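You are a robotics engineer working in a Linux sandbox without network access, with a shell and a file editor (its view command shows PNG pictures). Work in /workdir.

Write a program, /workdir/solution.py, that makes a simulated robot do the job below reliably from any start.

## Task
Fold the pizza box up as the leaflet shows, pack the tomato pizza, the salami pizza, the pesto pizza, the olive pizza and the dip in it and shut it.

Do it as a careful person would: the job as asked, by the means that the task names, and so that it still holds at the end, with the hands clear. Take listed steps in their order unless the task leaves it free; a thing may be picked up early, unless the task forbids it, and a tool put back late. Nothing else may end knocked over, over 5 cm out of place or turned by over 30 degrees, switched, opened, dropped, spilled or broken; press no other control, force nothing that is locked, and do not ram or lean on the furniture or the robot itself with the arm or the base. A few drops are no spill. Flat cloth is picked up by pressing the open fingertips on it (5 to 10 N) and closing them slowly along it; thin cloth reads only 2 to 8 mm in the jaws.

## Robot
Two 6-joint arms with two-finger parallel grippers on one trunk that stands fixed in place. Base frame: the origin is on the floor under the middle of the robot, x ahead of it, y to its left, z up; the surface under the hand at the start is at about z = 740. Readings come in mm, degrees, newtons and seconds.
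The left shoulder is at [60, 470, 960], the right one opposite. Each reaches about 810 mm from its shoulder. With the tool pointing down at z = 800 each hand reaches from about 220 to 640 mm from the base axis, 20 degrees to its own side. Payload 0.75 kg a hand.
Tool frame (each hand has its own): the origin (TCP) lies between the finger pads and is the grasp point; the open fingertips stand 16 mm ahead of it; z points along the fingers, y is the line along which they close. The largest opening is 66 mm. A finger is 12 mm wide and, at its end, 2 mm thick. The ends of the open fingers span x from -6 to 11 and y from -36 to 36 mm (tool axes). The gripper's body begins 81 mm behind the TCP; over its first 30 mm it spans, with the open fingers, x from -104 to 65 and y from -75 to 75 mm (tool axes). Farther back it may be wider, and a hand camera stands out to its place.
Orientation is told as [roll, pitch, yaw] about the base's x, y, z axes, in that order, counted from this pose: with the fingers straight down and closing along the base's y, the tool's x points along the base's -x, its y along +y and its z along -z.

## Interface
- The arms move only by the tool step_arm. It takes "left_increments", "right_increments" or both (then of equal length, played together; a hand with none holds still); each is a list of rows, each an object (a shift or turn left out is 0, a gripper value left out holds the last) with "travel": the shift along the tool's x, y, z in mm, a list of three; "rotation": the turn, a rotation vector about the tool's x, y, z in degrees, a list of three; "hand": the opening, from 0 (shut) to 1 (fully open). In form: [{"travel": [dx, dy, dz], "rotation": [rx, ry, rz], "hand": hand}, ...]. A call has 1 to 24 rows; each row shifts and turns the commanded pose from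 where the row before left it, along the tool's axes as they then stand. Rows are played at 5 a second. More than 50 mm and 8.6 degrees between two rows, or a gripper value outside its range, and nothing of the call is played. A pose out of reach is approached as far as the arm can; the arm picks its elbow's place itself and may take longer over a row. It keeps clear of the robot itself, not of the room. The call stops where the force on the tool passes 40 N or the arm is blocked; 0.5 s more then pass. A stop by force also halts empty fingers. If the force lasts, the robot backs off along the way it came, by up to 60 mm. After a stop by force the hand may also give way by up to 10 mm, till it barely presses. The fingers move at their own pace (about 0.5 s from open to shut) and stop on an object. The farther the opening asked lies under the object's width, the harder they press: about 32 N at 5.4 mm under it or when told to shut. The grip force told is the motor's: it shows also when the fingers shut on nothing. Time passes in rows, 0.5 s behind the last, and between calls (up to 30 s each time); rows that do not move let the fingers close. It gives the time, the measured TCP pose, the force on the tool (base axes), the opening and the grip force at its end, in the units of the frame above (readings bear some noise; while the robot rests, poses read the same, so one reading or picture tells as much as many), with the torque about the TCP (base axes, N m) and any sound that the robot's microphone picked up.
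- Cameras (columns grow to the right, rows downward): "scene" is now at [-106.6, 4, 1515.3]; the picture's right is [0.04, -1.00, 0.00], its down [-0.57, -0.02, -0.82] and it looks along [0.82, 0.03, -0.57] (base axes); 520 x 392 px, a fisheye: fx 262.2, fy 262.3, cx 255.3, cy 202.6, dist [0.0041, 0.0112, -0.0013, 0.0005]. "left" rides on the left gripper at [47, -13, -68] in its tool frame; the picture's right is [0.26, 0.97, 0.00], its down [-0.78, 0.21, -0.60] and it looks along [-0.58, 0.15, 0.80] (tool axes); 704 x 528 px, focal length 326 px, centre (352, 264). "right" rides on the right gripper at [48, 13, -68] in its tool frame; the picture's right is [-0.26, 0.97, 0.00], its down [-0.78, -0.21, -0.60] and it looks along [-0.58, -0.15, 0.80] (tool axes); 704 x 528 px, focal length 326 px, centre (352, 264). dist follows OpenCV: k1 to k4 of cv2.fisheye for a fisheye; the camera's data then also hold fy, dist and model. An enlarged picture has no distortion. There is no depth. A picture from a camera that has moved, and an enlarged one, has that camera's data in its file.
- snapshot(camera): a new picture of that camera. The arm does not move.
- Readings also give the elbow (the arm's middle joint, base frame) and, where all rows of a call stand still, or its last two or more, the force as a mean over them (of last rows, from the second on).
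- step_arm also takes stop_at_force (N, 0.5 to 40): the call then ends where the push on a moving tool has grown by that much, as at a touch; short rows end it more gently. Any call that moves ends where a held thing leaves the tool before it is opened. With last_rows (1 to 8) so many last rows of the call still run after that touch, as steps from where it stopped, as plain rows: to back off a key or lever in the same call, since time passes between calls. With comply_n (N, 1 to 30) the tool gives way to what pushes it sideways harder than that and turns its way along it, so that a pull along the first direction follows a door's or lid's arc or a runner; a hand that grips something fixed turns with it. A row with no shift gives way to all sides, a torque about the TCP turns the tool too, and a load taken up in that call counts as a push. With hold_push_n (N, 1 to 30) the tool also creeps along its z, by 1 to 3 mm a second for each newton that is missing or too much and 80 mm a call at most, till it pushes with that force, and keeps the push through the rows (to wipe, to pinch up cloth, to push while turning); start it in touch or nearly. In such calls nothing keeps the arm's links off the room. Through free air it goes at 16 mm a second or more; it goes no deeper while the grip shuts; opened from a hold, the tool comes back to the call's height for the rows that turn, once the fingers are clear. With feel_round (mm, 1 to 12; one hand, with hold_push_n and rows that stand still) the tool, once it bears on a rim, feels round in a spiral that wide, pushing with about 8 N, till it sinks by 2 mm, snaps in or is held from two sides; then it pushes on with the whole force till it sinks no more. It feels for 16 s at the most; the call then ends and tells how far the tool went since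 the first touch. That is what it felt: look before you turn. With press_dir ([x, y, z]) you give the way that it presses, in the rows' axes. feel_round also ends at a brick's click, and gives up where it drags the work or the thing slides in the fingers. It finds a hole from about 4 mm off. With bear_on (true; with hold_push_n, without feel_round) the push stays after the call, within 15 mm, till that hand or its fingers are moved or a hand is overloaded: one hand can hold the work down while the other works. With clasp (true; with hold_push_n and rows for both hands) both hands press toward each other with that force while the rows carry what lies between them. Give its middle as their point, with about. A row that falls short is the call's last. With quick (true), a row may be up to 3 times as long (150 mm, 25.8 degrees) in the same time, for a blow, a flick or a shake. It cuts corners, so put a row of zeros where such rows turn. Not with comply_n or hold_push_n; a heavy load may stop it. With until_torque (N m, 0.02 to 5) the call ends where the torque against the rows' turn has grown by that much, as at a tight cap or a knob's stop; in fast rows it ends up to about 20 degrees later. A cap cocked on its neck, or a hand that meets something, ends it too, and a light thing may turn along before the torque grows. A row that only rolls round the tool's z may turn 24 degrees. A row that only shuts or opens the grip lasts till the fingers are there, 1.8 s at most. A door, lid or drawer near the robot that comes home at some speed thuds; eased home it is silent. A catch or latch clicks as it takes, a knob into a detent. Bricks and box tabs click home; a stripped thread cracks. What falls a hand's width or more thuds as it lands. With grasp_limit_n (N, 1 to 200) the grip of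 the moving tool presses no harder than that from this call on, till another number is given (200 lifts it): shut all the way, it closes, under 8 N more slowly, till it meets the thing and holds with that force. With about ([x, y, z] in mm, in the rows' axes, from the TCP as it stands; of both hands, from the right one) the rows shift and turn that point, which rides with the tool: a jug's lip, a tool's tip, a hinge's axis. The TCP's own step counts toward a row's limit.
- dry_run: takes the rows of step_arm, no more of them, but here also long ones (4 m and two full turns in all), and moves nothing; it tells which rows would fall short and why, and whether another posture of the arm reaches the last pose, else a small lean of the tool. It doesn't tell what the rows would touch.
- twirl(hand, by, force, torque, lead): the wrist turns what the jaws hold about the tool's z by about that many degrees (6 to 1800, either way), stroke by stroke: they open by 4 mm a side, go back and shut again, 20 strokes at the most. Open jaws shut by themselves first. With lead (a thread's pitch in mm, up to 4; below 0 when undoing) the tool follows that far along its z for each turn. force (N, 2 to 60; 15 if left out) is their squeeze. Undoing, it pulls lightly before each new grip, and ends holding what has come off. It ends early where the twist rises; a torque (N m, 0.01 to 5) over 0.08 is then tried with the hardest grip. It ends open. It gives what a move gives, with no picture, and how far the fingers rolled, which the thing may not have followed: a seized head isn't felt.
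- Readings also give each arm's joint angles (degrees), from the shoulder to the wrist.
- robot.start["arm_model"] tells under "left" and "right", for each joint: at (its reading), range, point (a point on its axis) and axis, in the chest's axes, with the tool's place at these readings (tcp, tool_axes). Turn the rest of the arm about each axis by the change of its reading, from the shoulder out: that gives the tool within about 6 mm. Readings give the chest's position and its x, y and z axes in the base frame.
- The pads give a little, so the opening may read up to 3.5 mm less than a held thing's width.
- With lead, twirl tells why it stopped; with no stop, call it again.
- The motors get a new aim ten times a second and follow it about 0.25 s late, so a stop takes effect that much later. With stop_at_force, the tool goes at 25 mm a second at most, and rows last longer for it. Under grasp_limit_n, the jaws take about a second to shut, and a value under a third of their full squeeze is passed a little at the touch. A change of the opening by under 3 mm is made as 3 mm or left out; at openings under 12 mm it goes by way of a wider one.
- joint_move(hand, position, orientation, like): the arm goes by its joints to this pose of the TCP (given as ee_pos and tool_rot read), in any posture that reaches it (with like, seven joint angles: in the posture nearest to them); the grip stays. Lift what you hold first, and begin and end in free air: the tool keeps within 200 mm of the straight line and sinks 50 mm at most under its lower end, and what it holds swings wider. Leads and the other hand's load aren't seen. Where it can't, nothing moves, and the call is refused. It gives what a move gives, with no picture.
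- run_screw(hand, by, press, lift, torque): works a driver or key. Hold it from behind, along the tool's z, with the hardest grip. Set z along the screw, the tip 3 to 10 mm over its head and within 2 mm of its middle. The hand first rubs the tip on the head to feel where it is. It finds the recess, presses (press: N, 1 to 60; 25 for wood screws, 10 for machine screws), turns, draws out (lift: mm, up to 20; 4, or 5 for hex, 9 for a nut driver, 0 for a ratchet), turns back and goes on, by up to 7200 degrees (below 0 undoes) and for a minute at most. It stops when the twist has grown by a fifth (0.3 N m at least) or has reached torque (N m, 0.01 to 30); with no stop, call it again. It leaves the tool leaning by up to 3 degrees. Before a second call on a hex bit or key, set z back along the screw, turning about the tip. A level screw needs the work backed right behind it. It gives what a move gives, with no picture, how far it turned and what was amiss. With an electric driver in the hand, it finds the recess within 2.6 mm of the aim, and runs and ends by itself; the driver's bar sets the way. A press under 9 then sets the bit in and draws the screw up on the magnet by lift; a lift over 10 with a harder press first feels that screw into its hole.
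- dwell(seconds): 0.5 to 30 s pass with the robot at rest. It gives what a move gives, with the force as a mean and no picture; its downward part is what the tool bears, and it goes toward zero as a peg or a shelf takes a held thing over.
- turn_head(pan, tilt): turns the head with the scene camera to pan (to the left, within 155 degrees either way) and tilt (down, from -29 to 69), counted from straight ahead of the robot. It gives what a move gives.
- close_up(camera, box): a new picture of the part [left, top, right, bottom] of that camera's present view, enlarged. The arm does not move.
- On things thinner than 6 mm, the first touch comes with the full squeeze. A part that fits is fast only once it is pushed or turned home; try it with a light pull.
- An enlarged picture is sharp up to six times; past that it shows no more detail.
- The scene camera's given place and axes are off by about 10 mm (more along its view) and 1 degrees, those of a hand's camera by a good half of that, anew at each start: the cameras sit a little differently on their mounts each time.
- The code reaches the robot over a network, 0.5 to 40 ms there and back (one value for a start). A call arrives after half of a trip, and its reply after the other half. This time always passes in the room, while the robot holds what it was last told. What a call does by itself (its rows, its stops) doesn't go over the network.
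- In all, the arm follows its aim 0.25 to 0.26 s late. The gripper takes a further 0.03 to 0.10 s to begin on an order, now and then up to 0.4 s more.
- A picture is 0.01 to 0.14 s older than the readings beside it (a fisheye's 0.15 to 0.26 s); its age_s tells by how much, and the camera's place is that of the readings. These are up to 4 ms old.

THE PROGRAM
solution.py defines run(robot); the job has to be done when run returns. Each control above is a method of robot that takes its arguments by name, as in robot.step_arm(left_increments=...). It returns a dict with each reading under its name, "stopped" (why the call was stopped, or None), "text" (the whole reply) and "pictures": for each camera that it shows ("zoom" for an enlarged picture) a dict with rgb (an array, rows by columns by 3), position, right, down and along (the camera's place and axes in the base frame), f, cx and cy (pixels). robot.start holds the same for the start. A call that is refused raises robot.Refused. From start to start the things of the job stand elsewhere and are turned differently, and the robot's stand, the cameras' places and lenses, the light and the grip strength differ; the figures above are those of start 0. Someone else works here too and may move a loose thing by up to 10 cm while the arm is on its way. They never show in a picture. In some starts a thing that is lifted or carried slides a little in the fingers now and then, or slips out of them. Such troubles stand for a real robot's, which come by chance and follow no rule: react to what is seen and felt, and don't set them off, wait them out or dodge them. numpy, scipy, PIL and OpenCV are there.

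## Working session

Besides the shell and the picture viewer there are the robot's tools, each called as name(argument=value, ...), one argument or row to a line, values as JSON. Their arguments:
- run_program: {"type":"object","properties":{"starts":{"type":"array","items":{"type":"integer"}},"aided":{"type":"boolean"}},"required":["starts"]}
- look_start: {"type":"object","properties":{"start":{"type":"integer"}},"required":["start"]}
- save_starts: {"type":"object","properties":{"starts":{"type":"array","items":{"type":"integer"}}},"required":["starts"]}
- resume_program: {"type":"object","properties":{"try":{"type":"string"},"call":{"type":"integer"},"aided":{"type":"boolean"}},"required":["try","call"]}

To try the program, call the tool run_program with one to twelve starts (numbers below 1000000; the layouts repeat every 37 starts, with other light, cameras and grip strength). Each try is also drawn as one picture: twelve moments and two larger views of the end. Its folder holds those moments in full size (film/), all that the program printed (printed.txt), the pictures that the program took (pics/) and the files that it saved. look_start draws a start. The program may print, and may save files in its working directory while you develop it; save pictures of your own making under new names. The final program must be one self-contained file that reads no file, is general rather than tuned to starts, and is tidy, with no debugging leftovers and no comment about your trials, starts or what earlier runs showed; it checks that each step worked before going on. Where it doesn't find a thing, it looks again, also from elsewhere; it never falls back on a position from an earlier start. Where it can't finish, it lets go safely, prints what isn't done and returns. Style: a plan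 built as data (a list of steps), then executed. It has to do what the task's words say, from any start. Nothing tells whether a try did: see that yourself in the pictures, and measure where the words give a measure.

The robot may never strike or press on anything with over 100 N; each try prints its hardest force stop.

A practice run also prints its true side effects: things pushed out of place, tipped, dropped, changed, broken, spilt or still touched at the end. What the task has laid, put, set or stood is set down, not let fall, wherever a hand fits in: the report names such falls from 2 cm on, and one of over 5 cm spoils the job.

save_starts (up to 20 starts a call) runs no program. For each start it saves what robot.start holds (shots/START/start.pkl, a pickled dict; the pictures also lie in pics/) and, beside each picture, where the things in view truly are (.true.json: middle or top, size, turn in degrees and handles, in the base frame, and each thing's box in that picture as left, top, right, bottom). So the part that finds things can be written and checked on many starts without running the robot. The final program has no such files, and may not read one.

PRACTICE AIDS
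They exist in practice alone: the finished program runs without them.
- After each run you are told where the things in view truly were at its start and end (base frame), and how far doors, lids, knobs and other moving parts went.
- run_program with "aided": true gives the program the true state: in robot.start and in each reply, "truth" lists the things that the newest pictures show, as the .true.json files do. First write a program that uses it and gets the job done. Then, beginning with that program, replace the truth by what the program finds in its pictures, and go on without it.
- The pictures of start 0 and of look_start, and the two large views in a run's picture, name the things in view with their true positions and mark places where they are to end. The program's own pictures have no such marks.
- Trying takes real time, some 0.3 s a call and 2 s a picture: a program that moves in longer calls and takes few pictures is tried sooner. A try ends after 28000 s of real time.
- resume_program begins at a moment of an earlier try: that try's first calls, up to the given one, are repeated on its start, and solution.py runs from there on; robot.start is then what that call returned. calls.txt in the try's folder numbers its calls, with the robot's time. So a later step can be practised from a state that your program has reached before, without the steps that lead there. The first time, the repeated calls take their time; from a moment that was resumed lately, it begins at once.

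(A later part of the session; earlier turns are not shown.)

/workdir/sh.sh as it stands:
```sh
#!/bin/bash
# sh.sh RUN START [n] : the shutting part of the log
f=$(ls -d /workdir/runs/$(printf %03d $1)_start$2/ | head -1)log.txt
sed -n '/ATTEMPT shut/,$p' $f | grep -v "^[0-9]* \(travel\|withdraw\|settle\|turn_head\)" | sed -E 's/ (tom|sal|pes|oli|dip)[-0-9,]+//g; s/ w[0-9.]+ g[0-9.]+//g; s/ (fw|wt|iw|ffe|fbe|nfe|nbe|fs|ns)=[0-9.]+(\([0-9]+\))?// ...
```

```bash
cd /workdir && cat src/a_geometry.py src/b_servo.py
```

```text
"""Folds a pizza box as its leaflet shows, packs four pizzas and a dip in it and shuts it.

Lengths are in mm, angles in degrees and forces in N. Poses are 4 x 4 matrices in the base frame.
The box frame has its origin on the table under the middle of the box's floor; v runs from the
front wall to the lid, u across (away from the robot), z up.
"""
from collections import namedtuple
from contextlib import suppress
from functools import partial
from itertools import product

import cv2
import numpy as np
from scipy.optimize import least_squares
from scipy.spatial.transform import Rotation

inv = np.linalg.inv
norm = np.linalg.norm
TABLE = 740.0
EX, EY, EZ = np.eye(3)
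ZERO = np.zeros(3)


# ---------------------------------------------------------------------------- geometry

def sind(a):
    return np.sin(np.radians(a))


def cosd(a):
    return np.cos(np.radians(a))


def atand(y, x):
    return np.degrees(np.arctan2(y, x))


def unit(v):
    return np.asarray(v, float) / max(norm(v), 1e-9)


def ray(a):
    return np.array([cosd(a), sind(a)])


def span(a, b, step):
    """Values from a to b, both included, less than step apart."""
    return np.linspace(a, b, int(abs(b - a) / step) + 2)


def rx(a):
    c, s = cosd(a), sind(a)
    return np.array([[1, 0, 0], [0, c, -s], [0, s, c]])


def ry(a):
    c, s = cosd(a), sind(a)
    return np.array([[c, 0, s], [0, 1, 0], [-s, 0, c]])


def rz(a):
    c, s = cosd(a), sind(a)
    return np.array([[c, -s, 0], [s, c, 0], [0, 0, 1]])


def rotation(vector):
    return cv2.Rodrigues(np.radians(np.asarray(vector, float)))[0]


def rotation_vector(R):
    return Rotation.from_matrix(R).as_rotvec(degrees=True)


def pose(R, p):
    T = np.eye(4)
    T[:3, :3], T[:3, 3] = R, p
    return T


def shift(*p):
    return pose(np.eye(3), p)


def up(T, dz):
    return shift(0, 0, dz) @ T


def back(T, d):
    """The tool drawn back along its own axis."""
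    return T @ shift(0, 0, -d)


def twist(x):
    return pose(rotation(x[:3]), x[3:6])


def twist_of(T):
    return np.append(np.degrees(cv2.Rodrigues(T[:3, :3])[0]), T[:3, 3])


def about(point, axis, angle):
    R = rotation(unit(axis) * angle)
    return pose(R, point - R @ np.asarray(point, float))


def on_table(x, y, yaw):
    return pose(rz(yaw), [x, y, TABLE])


def yaw_of(T):
    return atand(T[1, 0], T[0, 0])


def apply(T, points):
    return np.asarray(points, float) @ T[:3, :3].T + T[:3, 3]


def axes(z, y):
    """The rotation with this z axis whose y axis is nearest to y."""
    x = unit(np.cross(y, z))
    return np.column_stack([x, np.cross(unit(z), x), unit(z)])


def between(A, B, t):
    return pose(A[:3, :3] @ rotation(t * rotation_vector(A[:3, :3].T @ B[:3, :3])), A[:3, 3] + t * (B[:3, 3] - A[:3, 3]))


def outside(*sides):
    """The distance from a block, given how far beyond each of its sides the points lie."""
    return norm(np.maximum(sides, 0), axis=0) + np.minimum(np.max(sides, axis=0), 0)


def steps_between(A, B, mm, degrees):
    return int(max(norm(B[:3, 3] - A[:3, 3]) / mm, norm(rotation_vector(A[:3, :3].T @ B[:3, :3])) / degrees)) + 1


# ---------------------------------------------------------------------------- the arms

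SIDE = {'left': -1, 'right': 1}
OTHER = {'left': 'right', 'right': 'left'}
DOWN = np.diag([-1.0, 1.0, -1.0])
TIP = np.array([2.5, 0.0, 16.5])
LIMITS = np.array([[-175, 175], [-104, 70], [2, 178], [-175, 175], [-105, 126], [-175, 175]])


class Trouble(Exception):
    """Something did not go as planned; the step is taken up again from what the cameras then show."""


def tool_at(R, point, tip=TIP):
    """The tool pose with these axes that has the tool point `tip` at `point`."""
    return pose(R, point - R @ np.asarray(tip, float))


def leaning(hand, lean, yaw=0):
    """The axes of a tool that points down, turned by `yaw`, and then leans toward its own arm's side."""
    return rx(lean * SIDE[hand]) @ rz(yaw) @ DOWN


def low_tip(R, y=0.0):
    """The corner of a fingertip that touches a level surface first."""
    return TIP + [5 * np.clip(-8 * R[2, 0], -1, 1), y, 0]


def shoulder(hand):
    return np.array([60.0, -470.0 * SIDE[hand], 960.0])


def chain(hand, q):
    """The tool's pose, and a point on and the direction of each joint's axis."""
    s, root = SIDE[hand], shoulder(hand)
    A = rz(s * q[0])
    B = A @ ry(q[1])
    C = B @ ry(q[2])
    D = C @ rz(s * q[3])
    E = D @ ry(q[4])
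    F = E @ rz(s * q[5])
    elbow = root + B @ [60, 0, 300]
    wrist = elbow + 300 * C[:, 2]
    return (pose(F, wrist + 200 * F[:, 2]), np.array([root, root, elbow, wrist, wrist, wrist]),
            np.array([s * EZ, A[:, 1], A[:, 1], s * C[:, 2], D[:, 1], s * E[:, 2]]))


def forward(hand, q):
    return chain(hand, q)[0]


def inverse(hand, T, near=None):
    """The joint angles for a tool pose, with the wrist bent the usual way or as in `near`; None if out of reach."""
    s, upper = SIDE[hand], np.hypot(60, 300)
    w = T[:3, 3] - 200 * T[:3, 2] - shoulder(hand)
    c = (w @ w - upper ** 2 - 300 ** 2) / (600 * upper)
    if abs(c) > 1:
        return None
    bend, crank, heading = np.degrees(np.arccos(c)), atand(60, 300), atand(w[1], w[0])
    lift = atand(np.hypot(w[0], w[1]), w[2]) - atand(300 * sind(bend), upper + 300 * c)
    M = (rz(heading) @ ry(lift + bend)).T @ T[:3, :3]
    options = [np.array([s * heading, lift - crank, bend + crank, s * atand(g * M[1, 2], g * M[0, 2]),
                         g * np.degrees(np.arccos(np.clip(M[2, 2], -1, 1))), s * atand(g * M[2, 1], -g * M[2, 0])])
               for g in (1, -1)]
    return options[0] if near is None else min(options, key=lambda q: abs(q - near).sum())


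def margin(hand, poses):
    """How many degrees the arm keeps from its limits and its singular postures along these poses."""
    qs = [inverse(hand, T) for T in poses]
    if any(q is None for q in qs):
        return -99.0
    qs = np.array(qs)
    if len(qs) > 1 and abs(np.diff(qs, axis=0)).max() > 90:
        return -50.0
    return min((qs - LIMITS[:, 0]).min(), (LIMITS[:, 1] - qs).min(), qs[:, 2].min() - 25, qs[:, 4].min() - 8)
from a_geometry import *


# ---------------------------------------------------------------------------- driving soft joints

OPEN = 66.0
STIFFNESS = np.array([2.9, 3.4, 6.7, 1.1, 2.4, 1.0])  # N m per degree
# Degrees that each joint sags: per N m of the upper arm, the forearm, the hand's length and its width, and always.
SAG = np.array([[0, 0, 0, 0, 0], [0.336, 0.223, 0.253, -0.033, 0.1], [0, 0.076, -0.05, 0.02, 0.14],
                [0, 0, 0.45, -0.02, -0.03], [0, 0, 0.3, -0.03, 0], [0, 0, 0, -0.13, 0.03]])
# Degrees that friction holds each joint back: always, and per N m of load.
FRICTION = np.array([[0.11, 0], [0.4, 0.107], [0.37, 0], [0.12, 0], [0.21, 0], [0.12, 0]])

# One fifth of a second of motion: where the tool shall be, the opening, and the force it shall exert. None keeps the last.
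Row = namedtuple('Row', 'pose width push', defaults=(None, None))


def sag_and_friction(hand, q):
    T, points, spins = chain(hand, q)
    levers = np.array([points[2] - points[1], points[3] - points[2], 100 * T[:3, 2], 100 * T[:3, 0]])
    torques = spins @ np.cross(levers, [0, 0, -0.0098]).T
    torques[2:, 0] = torques[3:, 1] = 0
    return (SAG[:, :4] * torques).sum(1) + SAG[:, 4], FRICTION[:, 0] + FRICTION[:, 1] * abs(torques @ [1.9, 1.3, 1, -0.15])


class Arm:
    """One arm: how its readings map to the room, and what it has been told."""

    def __init__(self, hand, reply):
        self.hand, self.offsets, self.base, self.mount = hand, np.zeros(6), np.eye(4), None
        self.load = None  # the frame of the food that it holds, in the tool's
        self.read(reply)
        self.restart(self.reading, known=False)

    def read(self, reply):
        R = Rotation.from_euler('xyz', reply[self.hand + '_tool_rot'], degrees=True).as_matrix() @ DOWN
        self.reading = pose(R, reply[self.hand + '_ee_pos'])
        angles = np.delete(reply[self.hand + '_joint angles'], 2)
        exact = inverse(self.hand, self.reading, angles)
        self.q = exact if exact is not None and abs(exact - angles).max() < 3 else angles
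        self.width, self.squeeze = reply[self.hand + '_width'], reply[self.hand + '_grasp_force']
        self.force = np.array(reply[self.hand + '_force'])

    def restart(self, command, known):
        """Take the arm to have this command; after a stop it is known only roughly."""
        self.command, self.known, self.aimed, self.goal = command, known, self.q.copy(), self.tool()
        self.sense, self.lead, self.push = np.zeros(6), np.zeros(6), ZERO

    def tool(self):
        """Where the tool truly is."""
        return self.base @ forward(self.hand, self.q + self.offsets)

    def error(self):
        return apply(self.tool(), TIP) - apply(self.goal, TIP)

    def joints(self, T):
        q = inverse(self.hand, inv(self.base) @ T, self.aimed + self.offsets)
        if q is None:
            raise Trouble(f'out of the {self.hand} hand\'s reach')
        return q - self.offsets

    def as_read(self, T):
        """What the readings tell when the tool is truly at T."""
        q = inverse(self.hand, inv(self.base) @ T)
        return T if q is None else forward(self.hand, q - self.offsets)

    def aim(self, T, push):
        """The command that brings the tool to T against sag and friction and makes it push."""
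        q = self.joints(T)
        if push is not None:
            self.push = np.array(push, float)
        _, points, spins = chain(self.hand, q)
        lead = np.cross(spins, apply(T, TIP) - points) @ self.push / 1000 / STIFFNESS
        # Friction keeps its last sense in free air. Under a firm push it fades as soon as a joint stands.
        if norm(self.push) > 9:
            self.sense = 0.85 * np.clip((q - self.aimed) / 0.1, -1, 1)
        else:
            self.sense = np.clip(self.sense + (q - self.aimed + 0.3 * (lead - self.lead)) / 0.04, -1, 1)
        self.aimed, self.lead, self.goal = q, lead, T
        sag, friction = sag_and_friction(self.hand, q)
        return forward(self.hand, q + lead + self.sense * friction - sag)


def line(start, poses, width=None, push=ZERO, mm=25, degrees=7):
    """Rows that lead straight from pose to pose."""
    rows = []
    for T in poses:
        n = steps_between(start, T, mm, degrees)
        rows += [Row(between(start, T, (i + 1) / n), width, push) for i in range(n)]
        start = T
    return rows


class Body:
    """The robot's controls, with both arms kept track of."""

    def __init__(self, robot):
        self.robot, self.clicks = robot, 0
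        self.arms = {hand: Arm(hand, robot.start) for hand in SIDE}

    def call(self, name, **arguments):
        try:
            reply = getattr(self.robot, name)(**arguments)
        except self.robot.Refused as refusal:
            raise Trouble(f'{name} was refused: {refusal}') from None
        if 'left_ee_pos' in reply:
            for arm in self.arms.values():
                arm.read(reply)
        self.clicks += sum(text.count('click') for text in reply['text'].split('\n') if text.startswith('heard'))
        return reply

    def wait(self, seconds):
        self.call('dwell', seconds=seconds)

    def increments(self, paths):
        """The paths as step_arm takes them, and for each of its rows the path's row that it serves."""
        rows, serves = {hand: [] for hand in paths}, []
        for i in range(max(map(len, paths.values()))):
            moves, n = {}, 1
            for hand, path in paths.items():
                arm, row = self.arms[hand], path[min(i, len(path) - 1)]
                before, pushed = arm.command, norm(arm.push)
                if i < len(path):
                    arm.command = arm.aim(row.pose, row.push)
                moves[hand] = before, arm.command, row.width
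                n = max(n, steps_between(before, arm.command, 48, 8.4), int(np.ceil((norm(arm.push) - pushed) / 4.1)))
            for hand, (A, B, width) in moves.items():
                for k in range(n):
                    step = inv(between(A, B, k / n)) @ between(A, B, (k + 1) / n)
                    grip = {} if width is None else {'hand': float(np.clip(width / OPEN, 0, 1))}
                    rows[hand].append({'travel': step[:3, 3].tolist(), 'rotation': rotation_vector(step[:3, :3]).tolist(), **grip})
            serves += [i] * n
        return rows, serves

    def play(self, paths, squeeze=None, carrying=False):
        """Plays rows for one hand or both. Card that slips from the jaws ends nothing, unless it was being carried."""
        for hand, path in paths.items():
            for row in path:
                self.arms[hand].joints(row.pose)
        rows, serves = self.increments(paths)
        size = -(-len(serves) // -(-len(serves) // 24))
        limit = {} if squeeze is None else {'grasp_limit_n': squeeze}
        for i in range(0, len(serves), size):
            reply = self.call('step_arm', **{hand + '_increments': part[i:i + size] for hand, part in rows.items()}, **limit)
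            why = reply['stopped'] or ' '.join(text for text in reply['text'].split('\n') if 'out of reach' in text)
            if why:
                pressing = {hand: [Row(arm.goal, None, arm.push)] for hand, arm in self.arms.items() if arm.push.any()}
                self.lose_track(SIDE if reply['stopped'] else paths)
                if carrying or 'held thing' not in why:
                    raise Trouble(why)
                done = serves[min(i + int(why.split()[3]), len(serves)) - 1]
                return self.play({**pressing, **{hand: path[min(done, len(path) - 1):] for hand, path in paths.items()}}, squeeze)

    def lose_track(self, hands):
        """After a stop both arms are held up where they are, and press no more."""
        for hand in hands:
            arm = self.arms[hand]
            arm.restart(forward(hand, arm.q - sag_and_friction(hand, arm.q)[0]), known=False)

    def regain_track(self, hand):
        """A joint move to where the arm is makes its command known again. It must be in free air."""
        arm = self.arms[hand]
        T = arm.reading
        angles = Rotation.from_matrix(T[:3, :3] @ DOWN).as_euler('xyz', degrees=True)
        self.call('joint_move', hand=hand, position=T[:3, 3].tolist(), orientation=angles.tolist(), like=np.insert(arm.q, 2, 0).tolist())
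        arm.restart(T, known=True)

    def move(self, hand, poses, width=None, within=None, mm=25, **options):
        """Through free air, straight from pose to pose; with `within`, till the fingertips are that near to the last."""
        self.play({hand: line(self.arms[hand].goal, poses, width, mm=mm)}, **options)
        if within:
            self.settle(hand, within, **options)

    def move_both(self, poses, width=None):
        """Both hands in step, each through its poses."""
        paths = {hand: [] for hand in poses}
        for stage in zip(*poses.values()):
            starts = [paths[hand][-1].pose if paths[hand] else self.arms[hand].goal for hand in poses]
            n = max(steps_between(A, B, 25, 7) for A, B in zip(starts, stage))
            for hand, A, B in zip(poses, starts, stage):
                paths[hand] += [Row(between(A, B, (i + 1) / n), width, ZERO) for i in range(n)]
        self.play(paths)

    def settle(self, hand, within, **options):
        """Nudges the joints that are off and lets the others rest."""
        arm = self.arms[hand]
        for _ in range(3):
            if norm(arm.error()) > within:
                arm.sense = np.clip((arm.aimed - arm.q) / 0.25, -1, 1)
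                self.play({hand: [Row(arm.goal)]}, **options)
```

```bash
cd /workdir && cat src/d_cell.py dev/footer.py
```

```text
from b_servo import *
from c_vision import *


# ---------------------------------------------------------------------------- the work place

PARKED = {hand: pose(DOWN, [260, -400 * s, 980]) for hand, s in SIDE.items()}
WATCHING = {'left': pose(rz(-90) @ DOWN, [330, 330, 1000]), 'right': pose(rz(90) @ DOWN, [330, -310, 920])}
HEAD_POSES = [(0, 50), (20, 45), (-20, 45)]
DECK_X, DECK_Z = 174.0, 836.0  # the hands must keep beyond or above this edge of the robot's stand
CLUTTER_Y, CLUTTER_Z = -385.0, 845.0  # the like for other people's things on the right of the table
BOARD = TABLE + 10
# Looks at the flat blank that tell an arm's errors: the point (u, v), the tool's tilt about x and y, its yaw and the distance.
SURVEY = {
    'left': [(60, 100, 0, 0, 90, 170), (0, 280, -45, 0, -45, 260), (60, 100, 30, -30, -90, 260), (60, 0, -45, 0, 90, 260),
             (-60, 200, 0, 45, -90, 260), (60, 280, 0, -30, -90, 210), (60, 100, -30, 30, -135, 260), (0, 200, 30, 0, 0, 210),
             (60, 200, 0, -45, 180, 210), (60, 280, -30, 30, -135, 260)],
    'right': [(60, 0, 0, 0, 180, 260), (60, -150, 45, 0, -135, 210), (60, -80, -30, -30, 90, 260), (-60, -80, 0, 45, 90, 260),
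              (60, 100, 20, -20, 45, 260), (0, -80, -30, -30, 180, 210), (0, 0, 45, 0, 45, 260), (60, 0, 30, 30, -45, 210),
              (60, -150, 0, -45, 180, 210), (60, -80, 45, 0, 180, 260)]}
USUAL_PLACE = on_table(325, -50, 0)
LOAD_BALLS = [(x, y, 10) for x in (-22, 0, 22) for y in (-16, 16)]


def hand_balls(hand, T, width):
    """Balls that stand for the fingers, the gripper and the forearm: their middles and radii."""
    finger = [(2.5, 1.5, 13, 3.5), (2.5, 4, 4, 6.5), (2, 7.5, -10, 10), (1, 12, -30, 15), (0, 15, -58, 21)]
    balls = [(x, s * (y + width / 2), z, r) for x, y, z, r in finger for s in (1, -1)]
    balls += [(0, y, -88, 23) for y in (-58, -20, 20, 58)] + [(52, 14 * SIDE[hand], -82, 18), (-92, 0, -118, 30), (-52, 0, -108, 25)]
    balls = np.array(balls + [(0, 0, z, 38) for z in (-125, -165, -205)], float)
    middles, q = apply(T, balls[:, :3]), inverse(hand, T)
    if q is None:
        return middles, balls[:, 3]
    elbow, wrist = chain(hand, q)[1][2:4]
    return np.vstack([middles, np.linspace(wrist, elbow, 7)]), np.append(balls[:, 3], [40] * 7)


def off_deck(points):
    return outside(points[:, 0] - DECK_X, points[:, 2] - DECK_Z)


class Cell(Body):
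    """The robot with what it knows of its own errors, the box, the board and the food."""

    def __init__(self, robot):
        super().__init__(robot)
        self.box, self.board, self.food = Box(USUAL_PLACE), None, {}
        self.head, self.head_mount, self.scene, self.notes = None, np.eye(4), None, {}
        self.felt = ()  # the creases whose angles the fingers have just felt

    # ------------------------------------------------------------------------ moving about

    def in_box(self, frame):
        return abs(apply(inv(self.box.frame), frame[:3, 3])[:2]).max() < 88

    def slid_to(self, goal):
        """Notes that the box has been slid, and what is in it."""
        move = goal @ inv(self.box.frame)
        self.food = {name: move @ frame if self.in_box(frame) else frame for name, frame in self.food.items()}
        self.box = Box(goal, self.box.angles)

    def free_space(self, points, food=None):
        """How far each point is from the things on the right of the table, the board, and the food as given or anywhere on it."""
        x, y, z = points.T
        gaps = [outside(y - CLUTTER_Y, z - CLUTTER_Z)]
        if self.board:
            edge, slope, right_end, left_end = self.board
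            before, beside = edge + slope * y - x, np.maximum(right_end - y, y - left_end)
            gaps.append(outside(before, beside, z - BOARD))
            gaps += [FOOD[name].distance(frame, points) for name, frame in food.items()] if food else [outside(before + 4, beside, z - BOARD - 28)]
        return np.min(gaps, axis=0)

    def clearance(self, hand, T, width):
        """How far the hand and forearm keep from the box, the table, the other hand and all else."""
        middles, radii = hand_balls(hand, T, width)
        other, load = self.arms[OTHER[hand]], self.arms[hand].load
        if load is not None:
            middles, radii = np.vstack([middles, apply(T @ load, LOAD_BALLS)]), np.append(radii, [12] * len(LOAD_BALLS))
        others, their_radii = hand_balls(other.hand, other.tool(), other.width)
        apart = (norm(middles[:, None] - others, axis=2) - their_radii).min(1) - 10
        gaps = [self.box.distance(middles), middles[:, 2] - TABLE, self.free_space(middles, self.food), off_deck(middles), apart]
        return (np.min(gaps, axis=0) - radii).min()

    def ease(self, hand, poses, width):
        """How much is to spare in these poses, of the arm's range and of the space around the box."""
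        told = [self.arms[hand].as_read(T) for T in poses]
        spare = [margin(hand, told) - 2]
        for T, command in zip(poses, told):
            middles, radii = hand_balls(hand, T, width)
            pushing = apply(shift(-4, 0, -30) @ command @ inv(T), middles)
            spare.append((np.minimum(self.free_space(middles), off_deck(pushing)) - radii).min())
        return min(spare)

    def route(self, hand, T, height):
        """Poses that lead to T at no less than this height, with the wrist turning by its joints on the way across."""
        arm = self.arms[hand]
        A, B = (up(P, max(height - P[2, 3], 0)) for P in (arm.goal, T))
        a, b = inverse(hand, inv(arm.base) @ A, arm.aimed), inverse(hand, inv(arm.base) @ B)
        if a is None or b is None:
            return None
        n = int(max(norm(B[:3, 3] - A[:3, 3]) / 35, abs(b - a).max() / 8)) + 1
        across = [pose((arm.base @ forward(hand, a + t * (b - a)))[:3, :3], A[:3, 3] + t * (B[:3, 3] - A[:3, 3]))
                  for t in np.arange(1, n + 1) / n]
        poses = [row.pose for row in line(arm.goal, [A])] + across + [row.pose for row in line(B, [T])]
        return poses if all(inverse(hand, inv(arm.base) @ P) is not None for P in poses) else None

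    def travel(self, hand, T, width=None, **options):
        """To T by the lowest route that keeps clear of things."""
        arm, best = self.arms[hand], (-np.inf, None)
        opening = arm.width if width is None else width
        wanted = min(15, self.clearance(hand, arm.goal, opening) - 1, self.clearance(hand, T, opening) - 1)
        for height in (0, 835, 870, 910, 960, 1010):
            poses = self.route(hand, T, height)
            if poses:
                best = max(best, (min(self.clearance(hand, P, opening) for P in poses), poses), key=lambda option: option[0])
            if best[0] >= wanted:
                break
        if best[1] is None:
            raise Trouble(f'the {hand} hand has no way there')
        self.play({hand: [Row(P, width, ZERO) for P in best[1]]}, **options)

    def withdraw(self, *hands, to=WATCHING):
        """The hands go where they hide little and their cameras face the box."""
        for hand in hands:
            if not np.allclose(self.arms[hand].goal, to[hand]) or self.arms[hand].width < OPEN - 2:
                self.travel(hand, to[hand])
                self.play({hand: [Row(to[hand], OPEN)]}, squeeze=200)
            if not self.arms[hand].known:
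                self.regain_track(hand)
                self.move(hand, [to[hand]])

    def back_out(self, hand):
        """Unless it is shut, the hand opens wide, away from its lower finger, and backs out the way that is most clear.

        A fingertip that lies slantwise on the card is first stood up a little, lest it take the card along.
        """
        arm = self.arms[hand]
        T, widths = arm.tool(), span(arm.width, OPEN if arm.width > 1 else 0, 8)
        upper = np.clip(2 * T[2, 1], -1, 1)
        tip = apply(T, TIP - [0, upper * arm.width / 2, 0])
        poses, push = [T @ shift(0, upper * (width - arm.width) / 2, 0) for width in widths], ZERO
        if tip[2] < TABLE + 8 and abs(T[2, 1]) > 0.5:
            poses, push = poses + [about(tip, np.cross(T[:3, 2], -EZ), angle) @ poses[-1] for angle in (5, 10)], -3 * EZ
        opening, T = [Row(P, width, push) for P, width in zip(poses + poses[-1:], [None, *widths, None, None])], poses[-1]
        exits = [up(back(T, d), dz) for d, dz in ((60, 0), (45, 35), (0, 60))]
        exits = [P for P in exits if margin(hand, [P]) > -20] or exits
        out = max(exits, key=lambda P: sum(min(self.clearance(hand, between(T, P, t), widths[-1]), 10) for t in (0.2, 0.5, 1)))
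        self.play({hand: opening + line(T, [out], mm=15)}, squeeze=200)

    def recover(self):
        """After trouble both hands get clear and withdraw. One that holds the box down goes last."""
        for _ in range(4):
            with suppress(Trouble):
                for arm in sorted(self.arms.values(), key=lambda arm: -arm.width):
                    if self.clearance(arm.hand, arm.tool(), arm.width) < 25:
                        self.back_out(arm.hand)
                return self.withdraw(*SIDE)

    # ------------------------------------------------------------------------ looking

    def turn_head(self, pan, tilt):
        if self.head != (pan, tilt):
            self.call('turn_head', pan=pan, tilt=tilt)
            self.wait(2.5)
            self.head, self.scene = (pan, tilt), self.call('snapshot', camera='scene')['pictures']['scene']

    def head_view(self, points, border=8):
        """A close-up of the part of the head's view that holds these points."""
        q = apply(inv(stated_camera(self.scene) @ self.head_mount), points)
        r = np.hypot(q[:, 0], q[:, 1])
        xy = [self.scene['cx'], self.scene['cy']] + self.scene['f'] * q[:, :2] * (np.arctan2(r, q[:, 2]) / (r + 1e-6))[:, None]
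        part = np.clip([xy.min(0) - border, xy.max(0) + border], 0, [519, 391])
        picture = self.call('close_up', camera='scene', box=[int(x) for x in part.ravel()])['pictures']['zoom']
        return View(picture, stated_camera(picture) @ self.head_mount)

    def hand_view(self, hand):
        picture = self.call('snapshot', camera=hand)['pictures'][hand]
        return View(picture, self.arms[hand].tool() @ self.arms[hand].mount)

    def table_view(self):
        return self.head_view([[x, y, TABLE] for x in (200, 660) for y in (-430, 450)], border=0)

    def fit_box(self, views, watched, reach):
        """Fits the box near where it was. `watched` lists groups of creases, with their ranges, that may have turned."""
        steady = ~carried_by(watched)
        box = search_place(views, self.box, reach, reach / 4, np.clip(reach / 5, 3, 10), steady)
        box = Fit(views, box, ON_TABLE, radii=(8, 5, 3) if reach > 30 else (4, 2.5), among=steady).box
        for i, group in enumerate(watched):
            group = {name: box.angles[name] + np.array([-20, 20]) if name in self.felt else limits for name, limits in group.items()}
            box = search_angles(views, box, group, carried_by([group]) & ~carried_by(watched[i + 1:]))
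        creases = {name: 5 if any(name in group for group in watched) else 1 for name in CREASES if abs(box.angles[name]) > 3}
        return Fit(views, box, (0.01, 0.01, 1, 3, 3, 0.01), creases, radii=(3, 2, 1.5, 1.5))

    def look(self, watched=(), hands=()):
        """Measures the box anew; where it isn't found, with more cameras, farther about and with the head turned."""
        views = [self.head_view(self.box.edges())] + [self.hand_view(hand) for hand in hands]
        fit = self.fit_box(views, watched, 15)
        for head in HEAD_POSES:
            if fit.sound(70):
                break
            self.turn_head(*head)
            views = [self.table_view()] + [self.hand_view(hand) for hand in SIDE]
            self.turn_head(*HEAD_POSES[0])
            fit = max([self.fit_box(views, watched, reach) for reach in (15, 130)], key=lambda f: f.matched.sum() - 3 * f.missing.sum())
        if fit.matched.sum() < 50:
            raise Trouble('the box is not to be seen')
        self.box = fit.box
        return fit

    def confirm(self, *hands):
        """A last look before a hand closes in. The box may have shifted a little, but not been moved away."""
        before = self.box.frame
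        self.look(hands=hands)
        if norm(apply(self.box.frame, [[0, -150, 0], [0, 250, 0]]) - apply(before, [[0, -150, 0], [0, 250, 0]]), axis=1).max() > 14:
            raise Trouble('the box has been moved')

    # ------------------------------------------------------------------------ learning the robot's errors

    def sight_blank(self):
        """The blank as the head's stated pose has it."""
        for head in HEAD_POSES:
            self.turn_head(*head)
            view = self.table_view()
            rough = Fit([view], search_place([view], Box(USUAL_PLACE), 170, 42, 10), (0.01, 0.01, 10, 20, 20, 0.01), radii=(15, 10, 6, 4)).box
            if Fit([view], rough, (0.7, 0.7, 2, 30, 30, 15)).sound(90):
                return rough
        raise Trouble('the flat blank is not to be seen')

    def survey_pose(self, hand, look):
        """The pose for one look of the survey, shifted toward the usual place as far as the arm needs."""
        u, v, tilt_x, tilt_y, yaw, distance = look
        R = rotation([tilt_x, tilt_y, 0]) @ rz(yaw) @ DOWN
        for share in (1, 0.75, 0.5, 0.25, 0):
            T = tool_at(R, apply(between(USUAL_PLACE, self.box.frame, share), [u, v, 0]),
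                        apply(self.arms[hand].mount, [0, -0.25 * distance, distance]))
            if margin(hand, [T]) > 14 and 250 < T[0, 3] < 500 and T[1, 3] * SIDE[hand] < 300 and back(T, 130)[0, 3] > 190:
                break
        return T

    def survey(self, hand):
        """Pictures of the blank from many postures, each with the arm's reading."""
        arm, sightings = self.arms[hand], []
        poses = [self.survey_pose(hand, look) for look in SURVEY[hand]]
        while poses:
            self.travel(hand, poses.pop(int(np.argmin([abs(inverse(hand, T) - arm.aimed).max() for T in poses]))))
            sightings.append(Sighting(hand, self.hand_view(hand), arm.q, arm.mount, self.box))
        self.withdraw(hand, to=PARKED)
        return sightings

    def calibrate(self):
        """Learns the errors of both arms and all cameras from the flat blank, and where that lies."""
        for hand, arm in self.arms.items():
            self.regain_track(hand)
            arm.offsets, arm.base, self.head_mount = np.zeros(6), np.eye(4), np.eye(4)
            arm.mount = inv(arm.reading) @ stated_camera(self.call('snapshot', camera=hand)['pictures'][hand])
        self.withdraw(*SIDE, to=PARKED)
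        self.box = self.sight_blank()
        sightings = self.survey('left') + self.survey('right')
        self.turn_head(*HEAD_POSES[0])
        edges = self.box.edges()
        views = [self.head_view(edges[part]) for part in (EDGE_POINTS[:, 1] < 100, EDGE_POINTS[:, 1] > 60)]
        seen = Fit(views, self.box, (0.7, 0.7, 2, 30, 30, 15), radii=(10, 6, 4, 3, 2, 1.5, 1.5))
        if not seen.sound(120):
            raise Trouble('the blank was moved during the survey')
        errors = solve_errors(sightings, self.box.frame)
        self.box = Box(on_table(*errors[:3]))
        for hand, arm in self.arms.items():
            arm.offsets, arm.base, askew = arm_errors(hand, errors)
            arm.mount, arm.goal = arm.mount @ askew, arm.tool()
        self.head_mount = inv(views[0].camera) @ self.box.frame @ inv(seen.box.frame) @ views[0].camera
        self.board = find_board(self.table_view())


def arm_errors(hand, errors):
    """From the solved vector: the joints' offsets, the shoulder's misplacement and the hand camera's."""
    own, root = errors[3:].reshape(2, 18)[list(SIDE).index(hand)], shift(*shoulder(hand))
    return own[:6], root @ twist(own[6:12]) @ inv(root), twist(own[12:])


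class Sighting:
    """One hand camera's picture of the flat blank, and where that lies as seen from the camera."""

    def __init__(self, hand, view, q, mount, box):
        self.hand, self.view, self.q, self.mount = hand, view, q, mount
        self.take(Fit([view], search_place([view], box, 72, 10, 8), (3, 3, 5, 30, 30, 12), radii=(20, 14, 10, 7, 5, 3, 2, 1.5, 1.5)))

    def take(self, fit):
        self.seen, self.sound = inv(self.view.camera) @ fit.box.frame, fit.sound(60)
        tool = inv(self.mount @ self.seen)
        carry = np.kron(np.eye(2), tool[:3, :3])
        carry[3:, :3] = np.radians(np.cross(tool[:3, 3], tool[:3, :3].T).T)
        play = carry @ np.diag([0.12] * 3 + [0.35] * 3) ** 2 @ carry.T
        self.weight = np.linalg.cholesky(inv(inv(fit.information + 1e-4 * np.eye(6)) + play)).T

    def camera(self, errors):
        offsets, base, askew = arm_errors(self.hand, errors)
        return base @ forward(self.hand, self.q + offsets) @ self.mount @ askew

    def misfit(self, errors):
        return self.weight @ twist_of(inv(self.camera(errors) @ self.seen) @ on_table(*errors[:3]))


def solve_errors(sightings, rough):
    """The blank's place and both arms' errors that agree best with all sightings."""
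    doubt = np.tile([2] * 6 + [0.3] * 3 + [2] * 3 + [0.6] * 3 + [4, 4, 7], 2)

    def solve(start, loss):
        misfits = lambda x: np.concatenate([s.misfit(x) for s in sightings if s.sound] + [x[3:] / doubt])
        return least_squares(misfits, start, loss=loss, f_scale=2.5, max_nfev=15).x

    errors = solve(solve(np.r_[rough[:2, 3], yaw_of(rough), np.zeros(36)], 'soft_l1'), 'cauchy')
    for s in sightings:
        s.view.camera = s.camera(errors)
        s.take(Fit([s.view], Box(on_table(*errors[:3])), (1, 1, 1, 4, 4, 4), radii=(5, 3, 2, 1.5, 1.5)))
    errors = solve(errors, 'cauchy')
    for hand in SIDE:
        if sum(s.sound and norm(s.misfit(errors)) < 5 for s in sightings if s.hand == hand) < 7:
            raise Trouble(f'the {hand} hand\'s pictures of the blank do not agree')
    return errors


def find_board(view):
    """The foot of the dark board's near edge: x at y = 0, its slope, and the y of both its ends."""
    corner, half = np.array([410, -450]), np.array([100, 430])
    green = view.colours(shift(*(corner + half), TABLE), level_grid(half, 1))[..., 1]
    dark = green[25:] < 0.52 * np.minimum(green[:-25], np.nanmedian(green[:60]))
    y = np.flatnonzero(dark.any(0))
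    x, y = dark.argmax(0)[y] + 25 + corner[0], y + corner[1]
    lines = [(slope, np.histogram(x - slope * y, np.arange(430, 620, 3))) for slope in np.arange(-0.2, 0.2, 0.005)]
    slope, (counts, bins) = max(lines, key=lambda option: option[1][0].max())
    on = abs(x - slope * y - bins[counts.argmax()] - 1.5) < 3
    if on.sum() < 200:
        raise Trouble('the board is not to be seen')
    return (*np.polyfit(y[on], x[on], 1)[::-1], *np.percentile(y[on], [0.5, 99.5]))


# ======================= development only
import pickle as _pk, time as _time, traceback as _tb
np.set_printoptions(precision=1, suppress=True, linewidth=220)
_D = dict(n=0, truth={}, log=None, t0=_time.time(), step=0)
_NAMES = {'far side': 'right side', 'near side': 'left side', 'far front ear': 'right front ear', 'near front ear': 'left front ear',
          'far back ear': 'right back ear', 'near back ear': 'left back ear', 'far wing': 'right lid wing', 'near wing': 'left lid wing', 'flap': 'lid flap'}
_ab = lambda n: n[0] + 'wg' if n.endswith('wing') else ''.join(w[0] for w in n.split()) if ' ' in n else n
def LOG(*a):
    print(_D['n'], *a, file=_D['log'], flush=True)
def _true(name):
    if name == 'back wall' and 'lid' in _D['truth'] and 'pizza box' in _D['truth']:
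        b, l = _D['truth']['pizza box'], _D['truth']['lid']; p = rz(-b['yaw']) @ np.subtract(l['centre'], b['centre'])
        return atand(p[2], p[1] - 91.5) - atand(86.65 * sind(l['now']), 50 + 86.65 * cosd(l['now']))
    t = _D['truth'].get(_NAMES.get(name, name)); return t['now'] if t and 'now' in t else np.nan
def _state(all=False):
    out = []
    for n in CREASES:
        v = _true(n)
        if np.isfinite(v) and (abs(v - _D.setdefault('last', {}).get(n, 0)) > 0.8 or (all and abs(v) > 0.8)): out.append(f'{_ab(n)}={v:.0f}'); _D['last'][n] = v
    b = _D['truth'].get('pizza box')
    if b:
        key = (*b['centre'], b['yaw'], b['tilt'])
        if key != _D.get('lastbox') or all: out.append('box' + ','.join(f'{x:.0f}' for x in key))
        _D['lastbox'] = key
    for n in ('tomato pizza', 'salami pizza', 'pesto pizza', 'olive pizza', 'dip'):
        b = _D['truth'].get(n)
        if b:
            key = (*b['centre'], b['yaw'], b['tilt'])
            if key != _D.get('last' + n, key): out.append(n[:3] + ','.join(f'{x:.0f}' for x in key))
            _D['last' + n] = key
    return ' '.join(out)
_call = Body.call
def _logged_call(self, name, **kw):
    _D['n'] += 1
    try: r = _call(self, name, **kw)
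    except Trouble as t: LOG(name, 'REFUSED', str(t)[:200]); raise
    for t in r.get('truth') or []: _D['truth'][t['name'].replace('pizza box ', '')] = t
    if name in ('step_arm', 'dwell'):
        hands = [h for h in SIDE if h + '_increments' in kw]
        who = [f.name for f in _tb.extract_stack()[:-1] if f.name not in ('play', 'move', 'move_both', 'call', 'wait', '<lambda>')][-1]
        LOG(who, *[f"{h[0]}:e{self.arms[h].error()} F{self.arms[h].force.round()} w{self.arms[h].width} g{self.arms[h].squeeze}" for h in hands], _state(),
            *[x[:160] for x in r['text'].split('\n') if x.startswith('heard')], (r['stopped'] or '')[:120])
    return r
Body.call = _logged_call
_look = Cell.look
def _logged_look(self, watched=(), hands=()):
    fit = _look(self, watched, hands); b = _D['truth'].get('pizza box'); B = self.box.frame
    d = f"d{B[:2, 3] - b['centre'][:2]} {yaw_of(B) - b['yaw']:.1f}" if b else ''
    names = [n for g in watched for n in g]
    LOG('LOOK', f'{B[:3, 3]} {yaw_of(B):.1f}', d, f'm{fit.matched.sum()}/{fit.missing.sum():.0f} rms{fit.rms:.2f}',
        *[f'{_ab(n)}={self.box.angles[n]:.1f}({_true(n):.0f})' for n in CREASES if n in names or abs(self.box.angles[n] - _true(n)) > 2.5])
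    return fit
Cell.look = _logged_look
Cell.__getstate__ = lambda self: {k: v for k, v in self.__dict__.items() if k != 'robot'}
_attempt = attempt
def attempt(cell, step):
    i = [s.name for s in PLAN].index(step.name)
    arms = {h: a.__dict__ for h, a in cell.arms.items()}
    state = {k: v for k, v in cell.__dict__.items() if k not in ('robot', 'arms', 'box')}
    _pk.dump((i, _D['n'], {k: v for k, v in _D.items() if k != 'log'}, state, arms, cell.box.__dict__), open(f"ck_{_D['n']}.pkl", 'wb'))
    if step.name.startswith(STOP_AT or '#'): raise Trouble('stop here')
    n0 = _D['n']; LOG('==== ATTEMPT', step.name, _state(True))
    _attempt(cell, step)
    names = [n for g in step.watch for n in g]
    LOG('==== RESULT', n0, step.name[:24], *[f'{_ab(n)}={cell.box.angles[n]:.0f}({_true(n):.0f})' for n in names], 'ok' if step.done(cell) else '', f"t{_time.time() - _D['t0']:.0f}")
def run(robot):
    _D['log'] = open('log.txt', 'w'); cell, first = Cell(robot), 0
    for t in robot.start.get('truth') or []: _D['truth'][t['name'].replace('pizza box ', '')] = t
    if RESUME:
        first, _, d, state, arms, box = _pk.load(open(RESUME, 'rb')); _D.update(d); cell.__dict__.update(state); cell.box.__dict__.update(box)
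        for h in arms: cell.arms[h].__dict__.update(arms[h])
        _D['t0'] = _time.time()
    to_do = [s._replace(tries=min(s.tries, MAX_TRIES)) if s.name.startswith(("roll", "raise the back", "fold the flap", "shut", "pack")) else s for s in PLAN[first:]]
    try:
        HOOK(cell)
        while to_do and carry_out(cell, to_do[0]): to_do.pop(0)
    except Trouble as trouble: print(f'{to_do[0].name}: {trouble}')
    except Exception: print(_tb.format_exc()[-900:])
    LOG('END', _state(True))
    print('calls', _D['n'], 'first not done:', to_do[0].name if to_do else None)
def HOOK(cell): pass
```

```bash
cd /workdir && sed -n '/-- shutting/,/-- the plan/p' runs/099_start5/solution.py; ./sh.sh 107 19 40
```

```text
# ---------------------------------------------------------------------------- shutting

ASTRIDE = 54  # the opening that spans the lid's crease
AJAR = 155  # the lid's slope while the flap is turned in


def slope_of_lid(cell):
    return cell.box.angles['back wall'] + cell.box.angles['lid']


def is_shut(cell):
    return slope_of_lid(cell) > 177


def behind_lid(cell, slope, d=-1):
    """The left hand with a fingertip on the outside of the lid. Once that leans over the box, the other backs the back wall."""
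    slopes = [40, 60, 88, 112, 140, 155, 180]
    s, lean = np.interp(slope, slopes, [160, 130, 100, 45, 45, 45, 45]), np.interp(slope, slopes, [75, 68, 58, 51, 51, 38, 19])
    return in_profile(cell, lid_point(min(slope - cell.box.angles['lid'], 90), slope, s, d), lean, -ASTRIDE / 2)


def flap_edge(flap):
    """Where the right fingertips are when the flap's edge rides on them."""
    return flap_point(90, AJAR, flap, 41.5) + [2, -14]


def shoehorn(cell, point):
    return in_profile(cell, point, -32, 1.5)


def on_front_wall(cell):
    return in_profile(cell, (-89, 53), -45)


def on_lid(cell, dz):
    return in_profile(cell, (-62, 53 + dz), -20)


def shutting_needs(cell):
    return [('left', [behind_lid(cell, slope) for slope in span(slope_of_lid(cell), 171, 20)], ASTRIDE),
            ('right', [on_front_wall(cell), shoehorn(cell, flap_edge(45)), on_lid(cell, 0)], 0)]


def swing_lid(cell):
    """The right hand holds the front wall down while the left brings the lid over, its wings inside the side walls."""
    slope = slope_of_lid(cell)
    cell.travel('right', up(on_front_wall(cell), 50), 0)
    cell.travel('left', back(behind_lid(cell, slope, -12), 50), ASTRIDE)
    cell.confirm()
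    cell.play({'right': landing(cell, 'right', on_front_wall(cell), 12)})
    cell.move('left', [behind_lid(cell, slope, -12)], within=1.5)
    for part in np.array_split(span(slope, AJAR, 3), 6):
        cell.move('left', [behind_lid(cell, slope) for slope in part], mm=12)
    cell.box = cell.box.folded({'back wall': 90, 'lid': AJAR - 90})


def tuck_flap(cell):
    """The right fingers turn the flap in and guide it past the front wall like a shoehorn, as the left hand lowers the lid."""
    along, flap, inside = cell.box.frame[:3, 1], cell.box.angles['flap'], np.array([-79, 57])
    cell.move('right', [up(on_front_wall(cell), 6), in_profile(cell, (-125, 65), -40), shoehorn(cell, flap_edge(flap) - [12, 0])], within=1.5)
    for part in np.array_split(span(flap, 100, 5), 2):
        pushes = [min((angle - flap) / 10, 3) * along for angle in part]
        cell.play({'right': [Row(shoehorn(cell, flap_edge(angle)), None, push) for angle, push in zip(part, pushes)],
                   'left': [Row(behind_lid(cell, AJAR), None, -push) for push in pushes]})
    shares = np.linspace(0, 1, 4)[1:]
    cell.play({'right': [Row(shoehorn(cell, flap_edge(100) * (1 - t) + inside * t)) for t in shares],
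               'left': [Row(behind_lid(cell, AJAR + 5 * t)) for t in shares]})
    for slope, down in ((164, 10), (168, 13), (171, 15), (171, 18), (171, 21), (171, 24)):
        cell.play({'left': [Row(behind_lid(cell, slope - less), None, -3 * along - (down - 2 * less) * EZ) for less in (2, 0)]})
        if slope - 1.2 * cell.arms['left'].error()[2] > 167:
            cell.play({'left': [Row(behind_lid(cell, 170), None, -2 * along - 5 * EZ)]})
            break
    cell.move('right', [shoehorn(cell, (-95, 60))], mm=6)
    cell.move('right', [in_profile(cell, (-100, 110), -30), on_lid(cell, 45)])


def shut(cell):
    """Swings the lid over, tucks its flap in unless that is done, and presses it home."""
    if slope_of_lid(cell) < 165:
        swing_lid(cell)
        tuck_flap(cell)
    else:
        cell.travel('right', on_lid(cell, 45), 0)
    cell.play({'right': [Row(on_lid(cell, dz), None, -3 * EZ) for dz in span(45, 0, 5)] + [Row(on_lid(cell, 0), None, -8 * EZ)]})
    cell.box = cell.box.folded({'back wall': 89, 'lid': 92, 'flap': 87})
    cell.wait(5)
    cell.move('left', [back(cell.arms['left'].goal, 80)])
    unpin(cell, 'right')


# ---------------------------------------------------------------------------- the plan
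898 ==== ATTEMPT shut the box bw=35 flap=47 fwg=95 nwg=93 box341,-35,741,3,0
901 LOOK [338.8 -34.2 740. ] 3.6 d[-2.2  0.8] 0.6 m342/0 rms0.32 bw=31.7(35) lid=2.9(-1)
902 swing_lid r:e[-0.4  0.1  0.1] F[-2. -2. 15.] 
903 swing_lid l:e[-0.9  1.1  2.3] F[-2.  1.  2.]  
907 swing_lid l:e[-2.3  1.   0.3] F[-2.  3.  2.] bw=89 lid=5 
908 swing_lid l:e[2.  1.2 0.1] F[1. 2. 2.] bw=90 lid=63 
909 swing_lid r:e[3.3 1.9 0.2] F[ 2.  2. -2.] 
910 turn_flap_in r:e[ 2.2 -0.2 -1.3] F[-1. -1. -2.] box341,-36,741,3,0 
912 turn_flap_in l:e[ 1.5 -1.7  2.9] F[ 1.  1. -0.] r:e[ 1.2 -0.2 -0.1] F[-2. -3.  1.] lid=62 flap=60 box341,-37,741,3,0 
913 turn_flap_in l:e[ 1.7 -2.3  4.1] F[1. 4. 1.] r:e[ 1.  -2.1 -0.5] F[-1. -5.  1.] lid=60 flap=89 
914 turn_flap_in l:e[ 1.5 -1.5  4.5] F[-2.  4.  4.] r:e[ 1.1  0.1 -0.1] F[ 1. -3.  2.] bw=89 lid=65 flap=94 
915 tuck_flap l:e[ 1.4 -1.1  4.4] F[-3.  4. 15.] lid=68 flap=98 
916 tuck_flap l:e[ 4.4  9.9 -4.2] F[-4. 17. 10.] bw=90 lid=67 flap=124 box344,-57,741,3,0 
917 lower_lid l:e[4.8 9.6 0. ] F[-6. 20. 14.] box345,-58,741,3,0 
918 lower_lid l:e[6.  8.3 4. ] F[-6. 21. 18.] flap=132 box346,-60,741,3,0 
919 lower_lid l:e[6.  8.4 5.4] F[-5. 20. 19.] 
920 lower_lid l:e[5.9 8.1 5.1] F[-7. 23. 23.] lid=68 
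921 lower_lid l:e[6.1 7.1 5. ] F[-7. 25. 26.] box346,-61,741,3,0 
922 back_out l:e[-1.2  2.3  1.1] F[ 0.  0. -2.] bw=81 lid=55 flap=79 box346,-62,741,2,0 
923 back_out r:e[ 1.1 -0.4  1.8] F[ 3.  1. -2.] bw=73 lid=52 flap=77 box347,-61,742,3,0 
951 END bw=46 lid=37 flap=77 fwg=94 nwg=93 box305,206,741,-36,0
```

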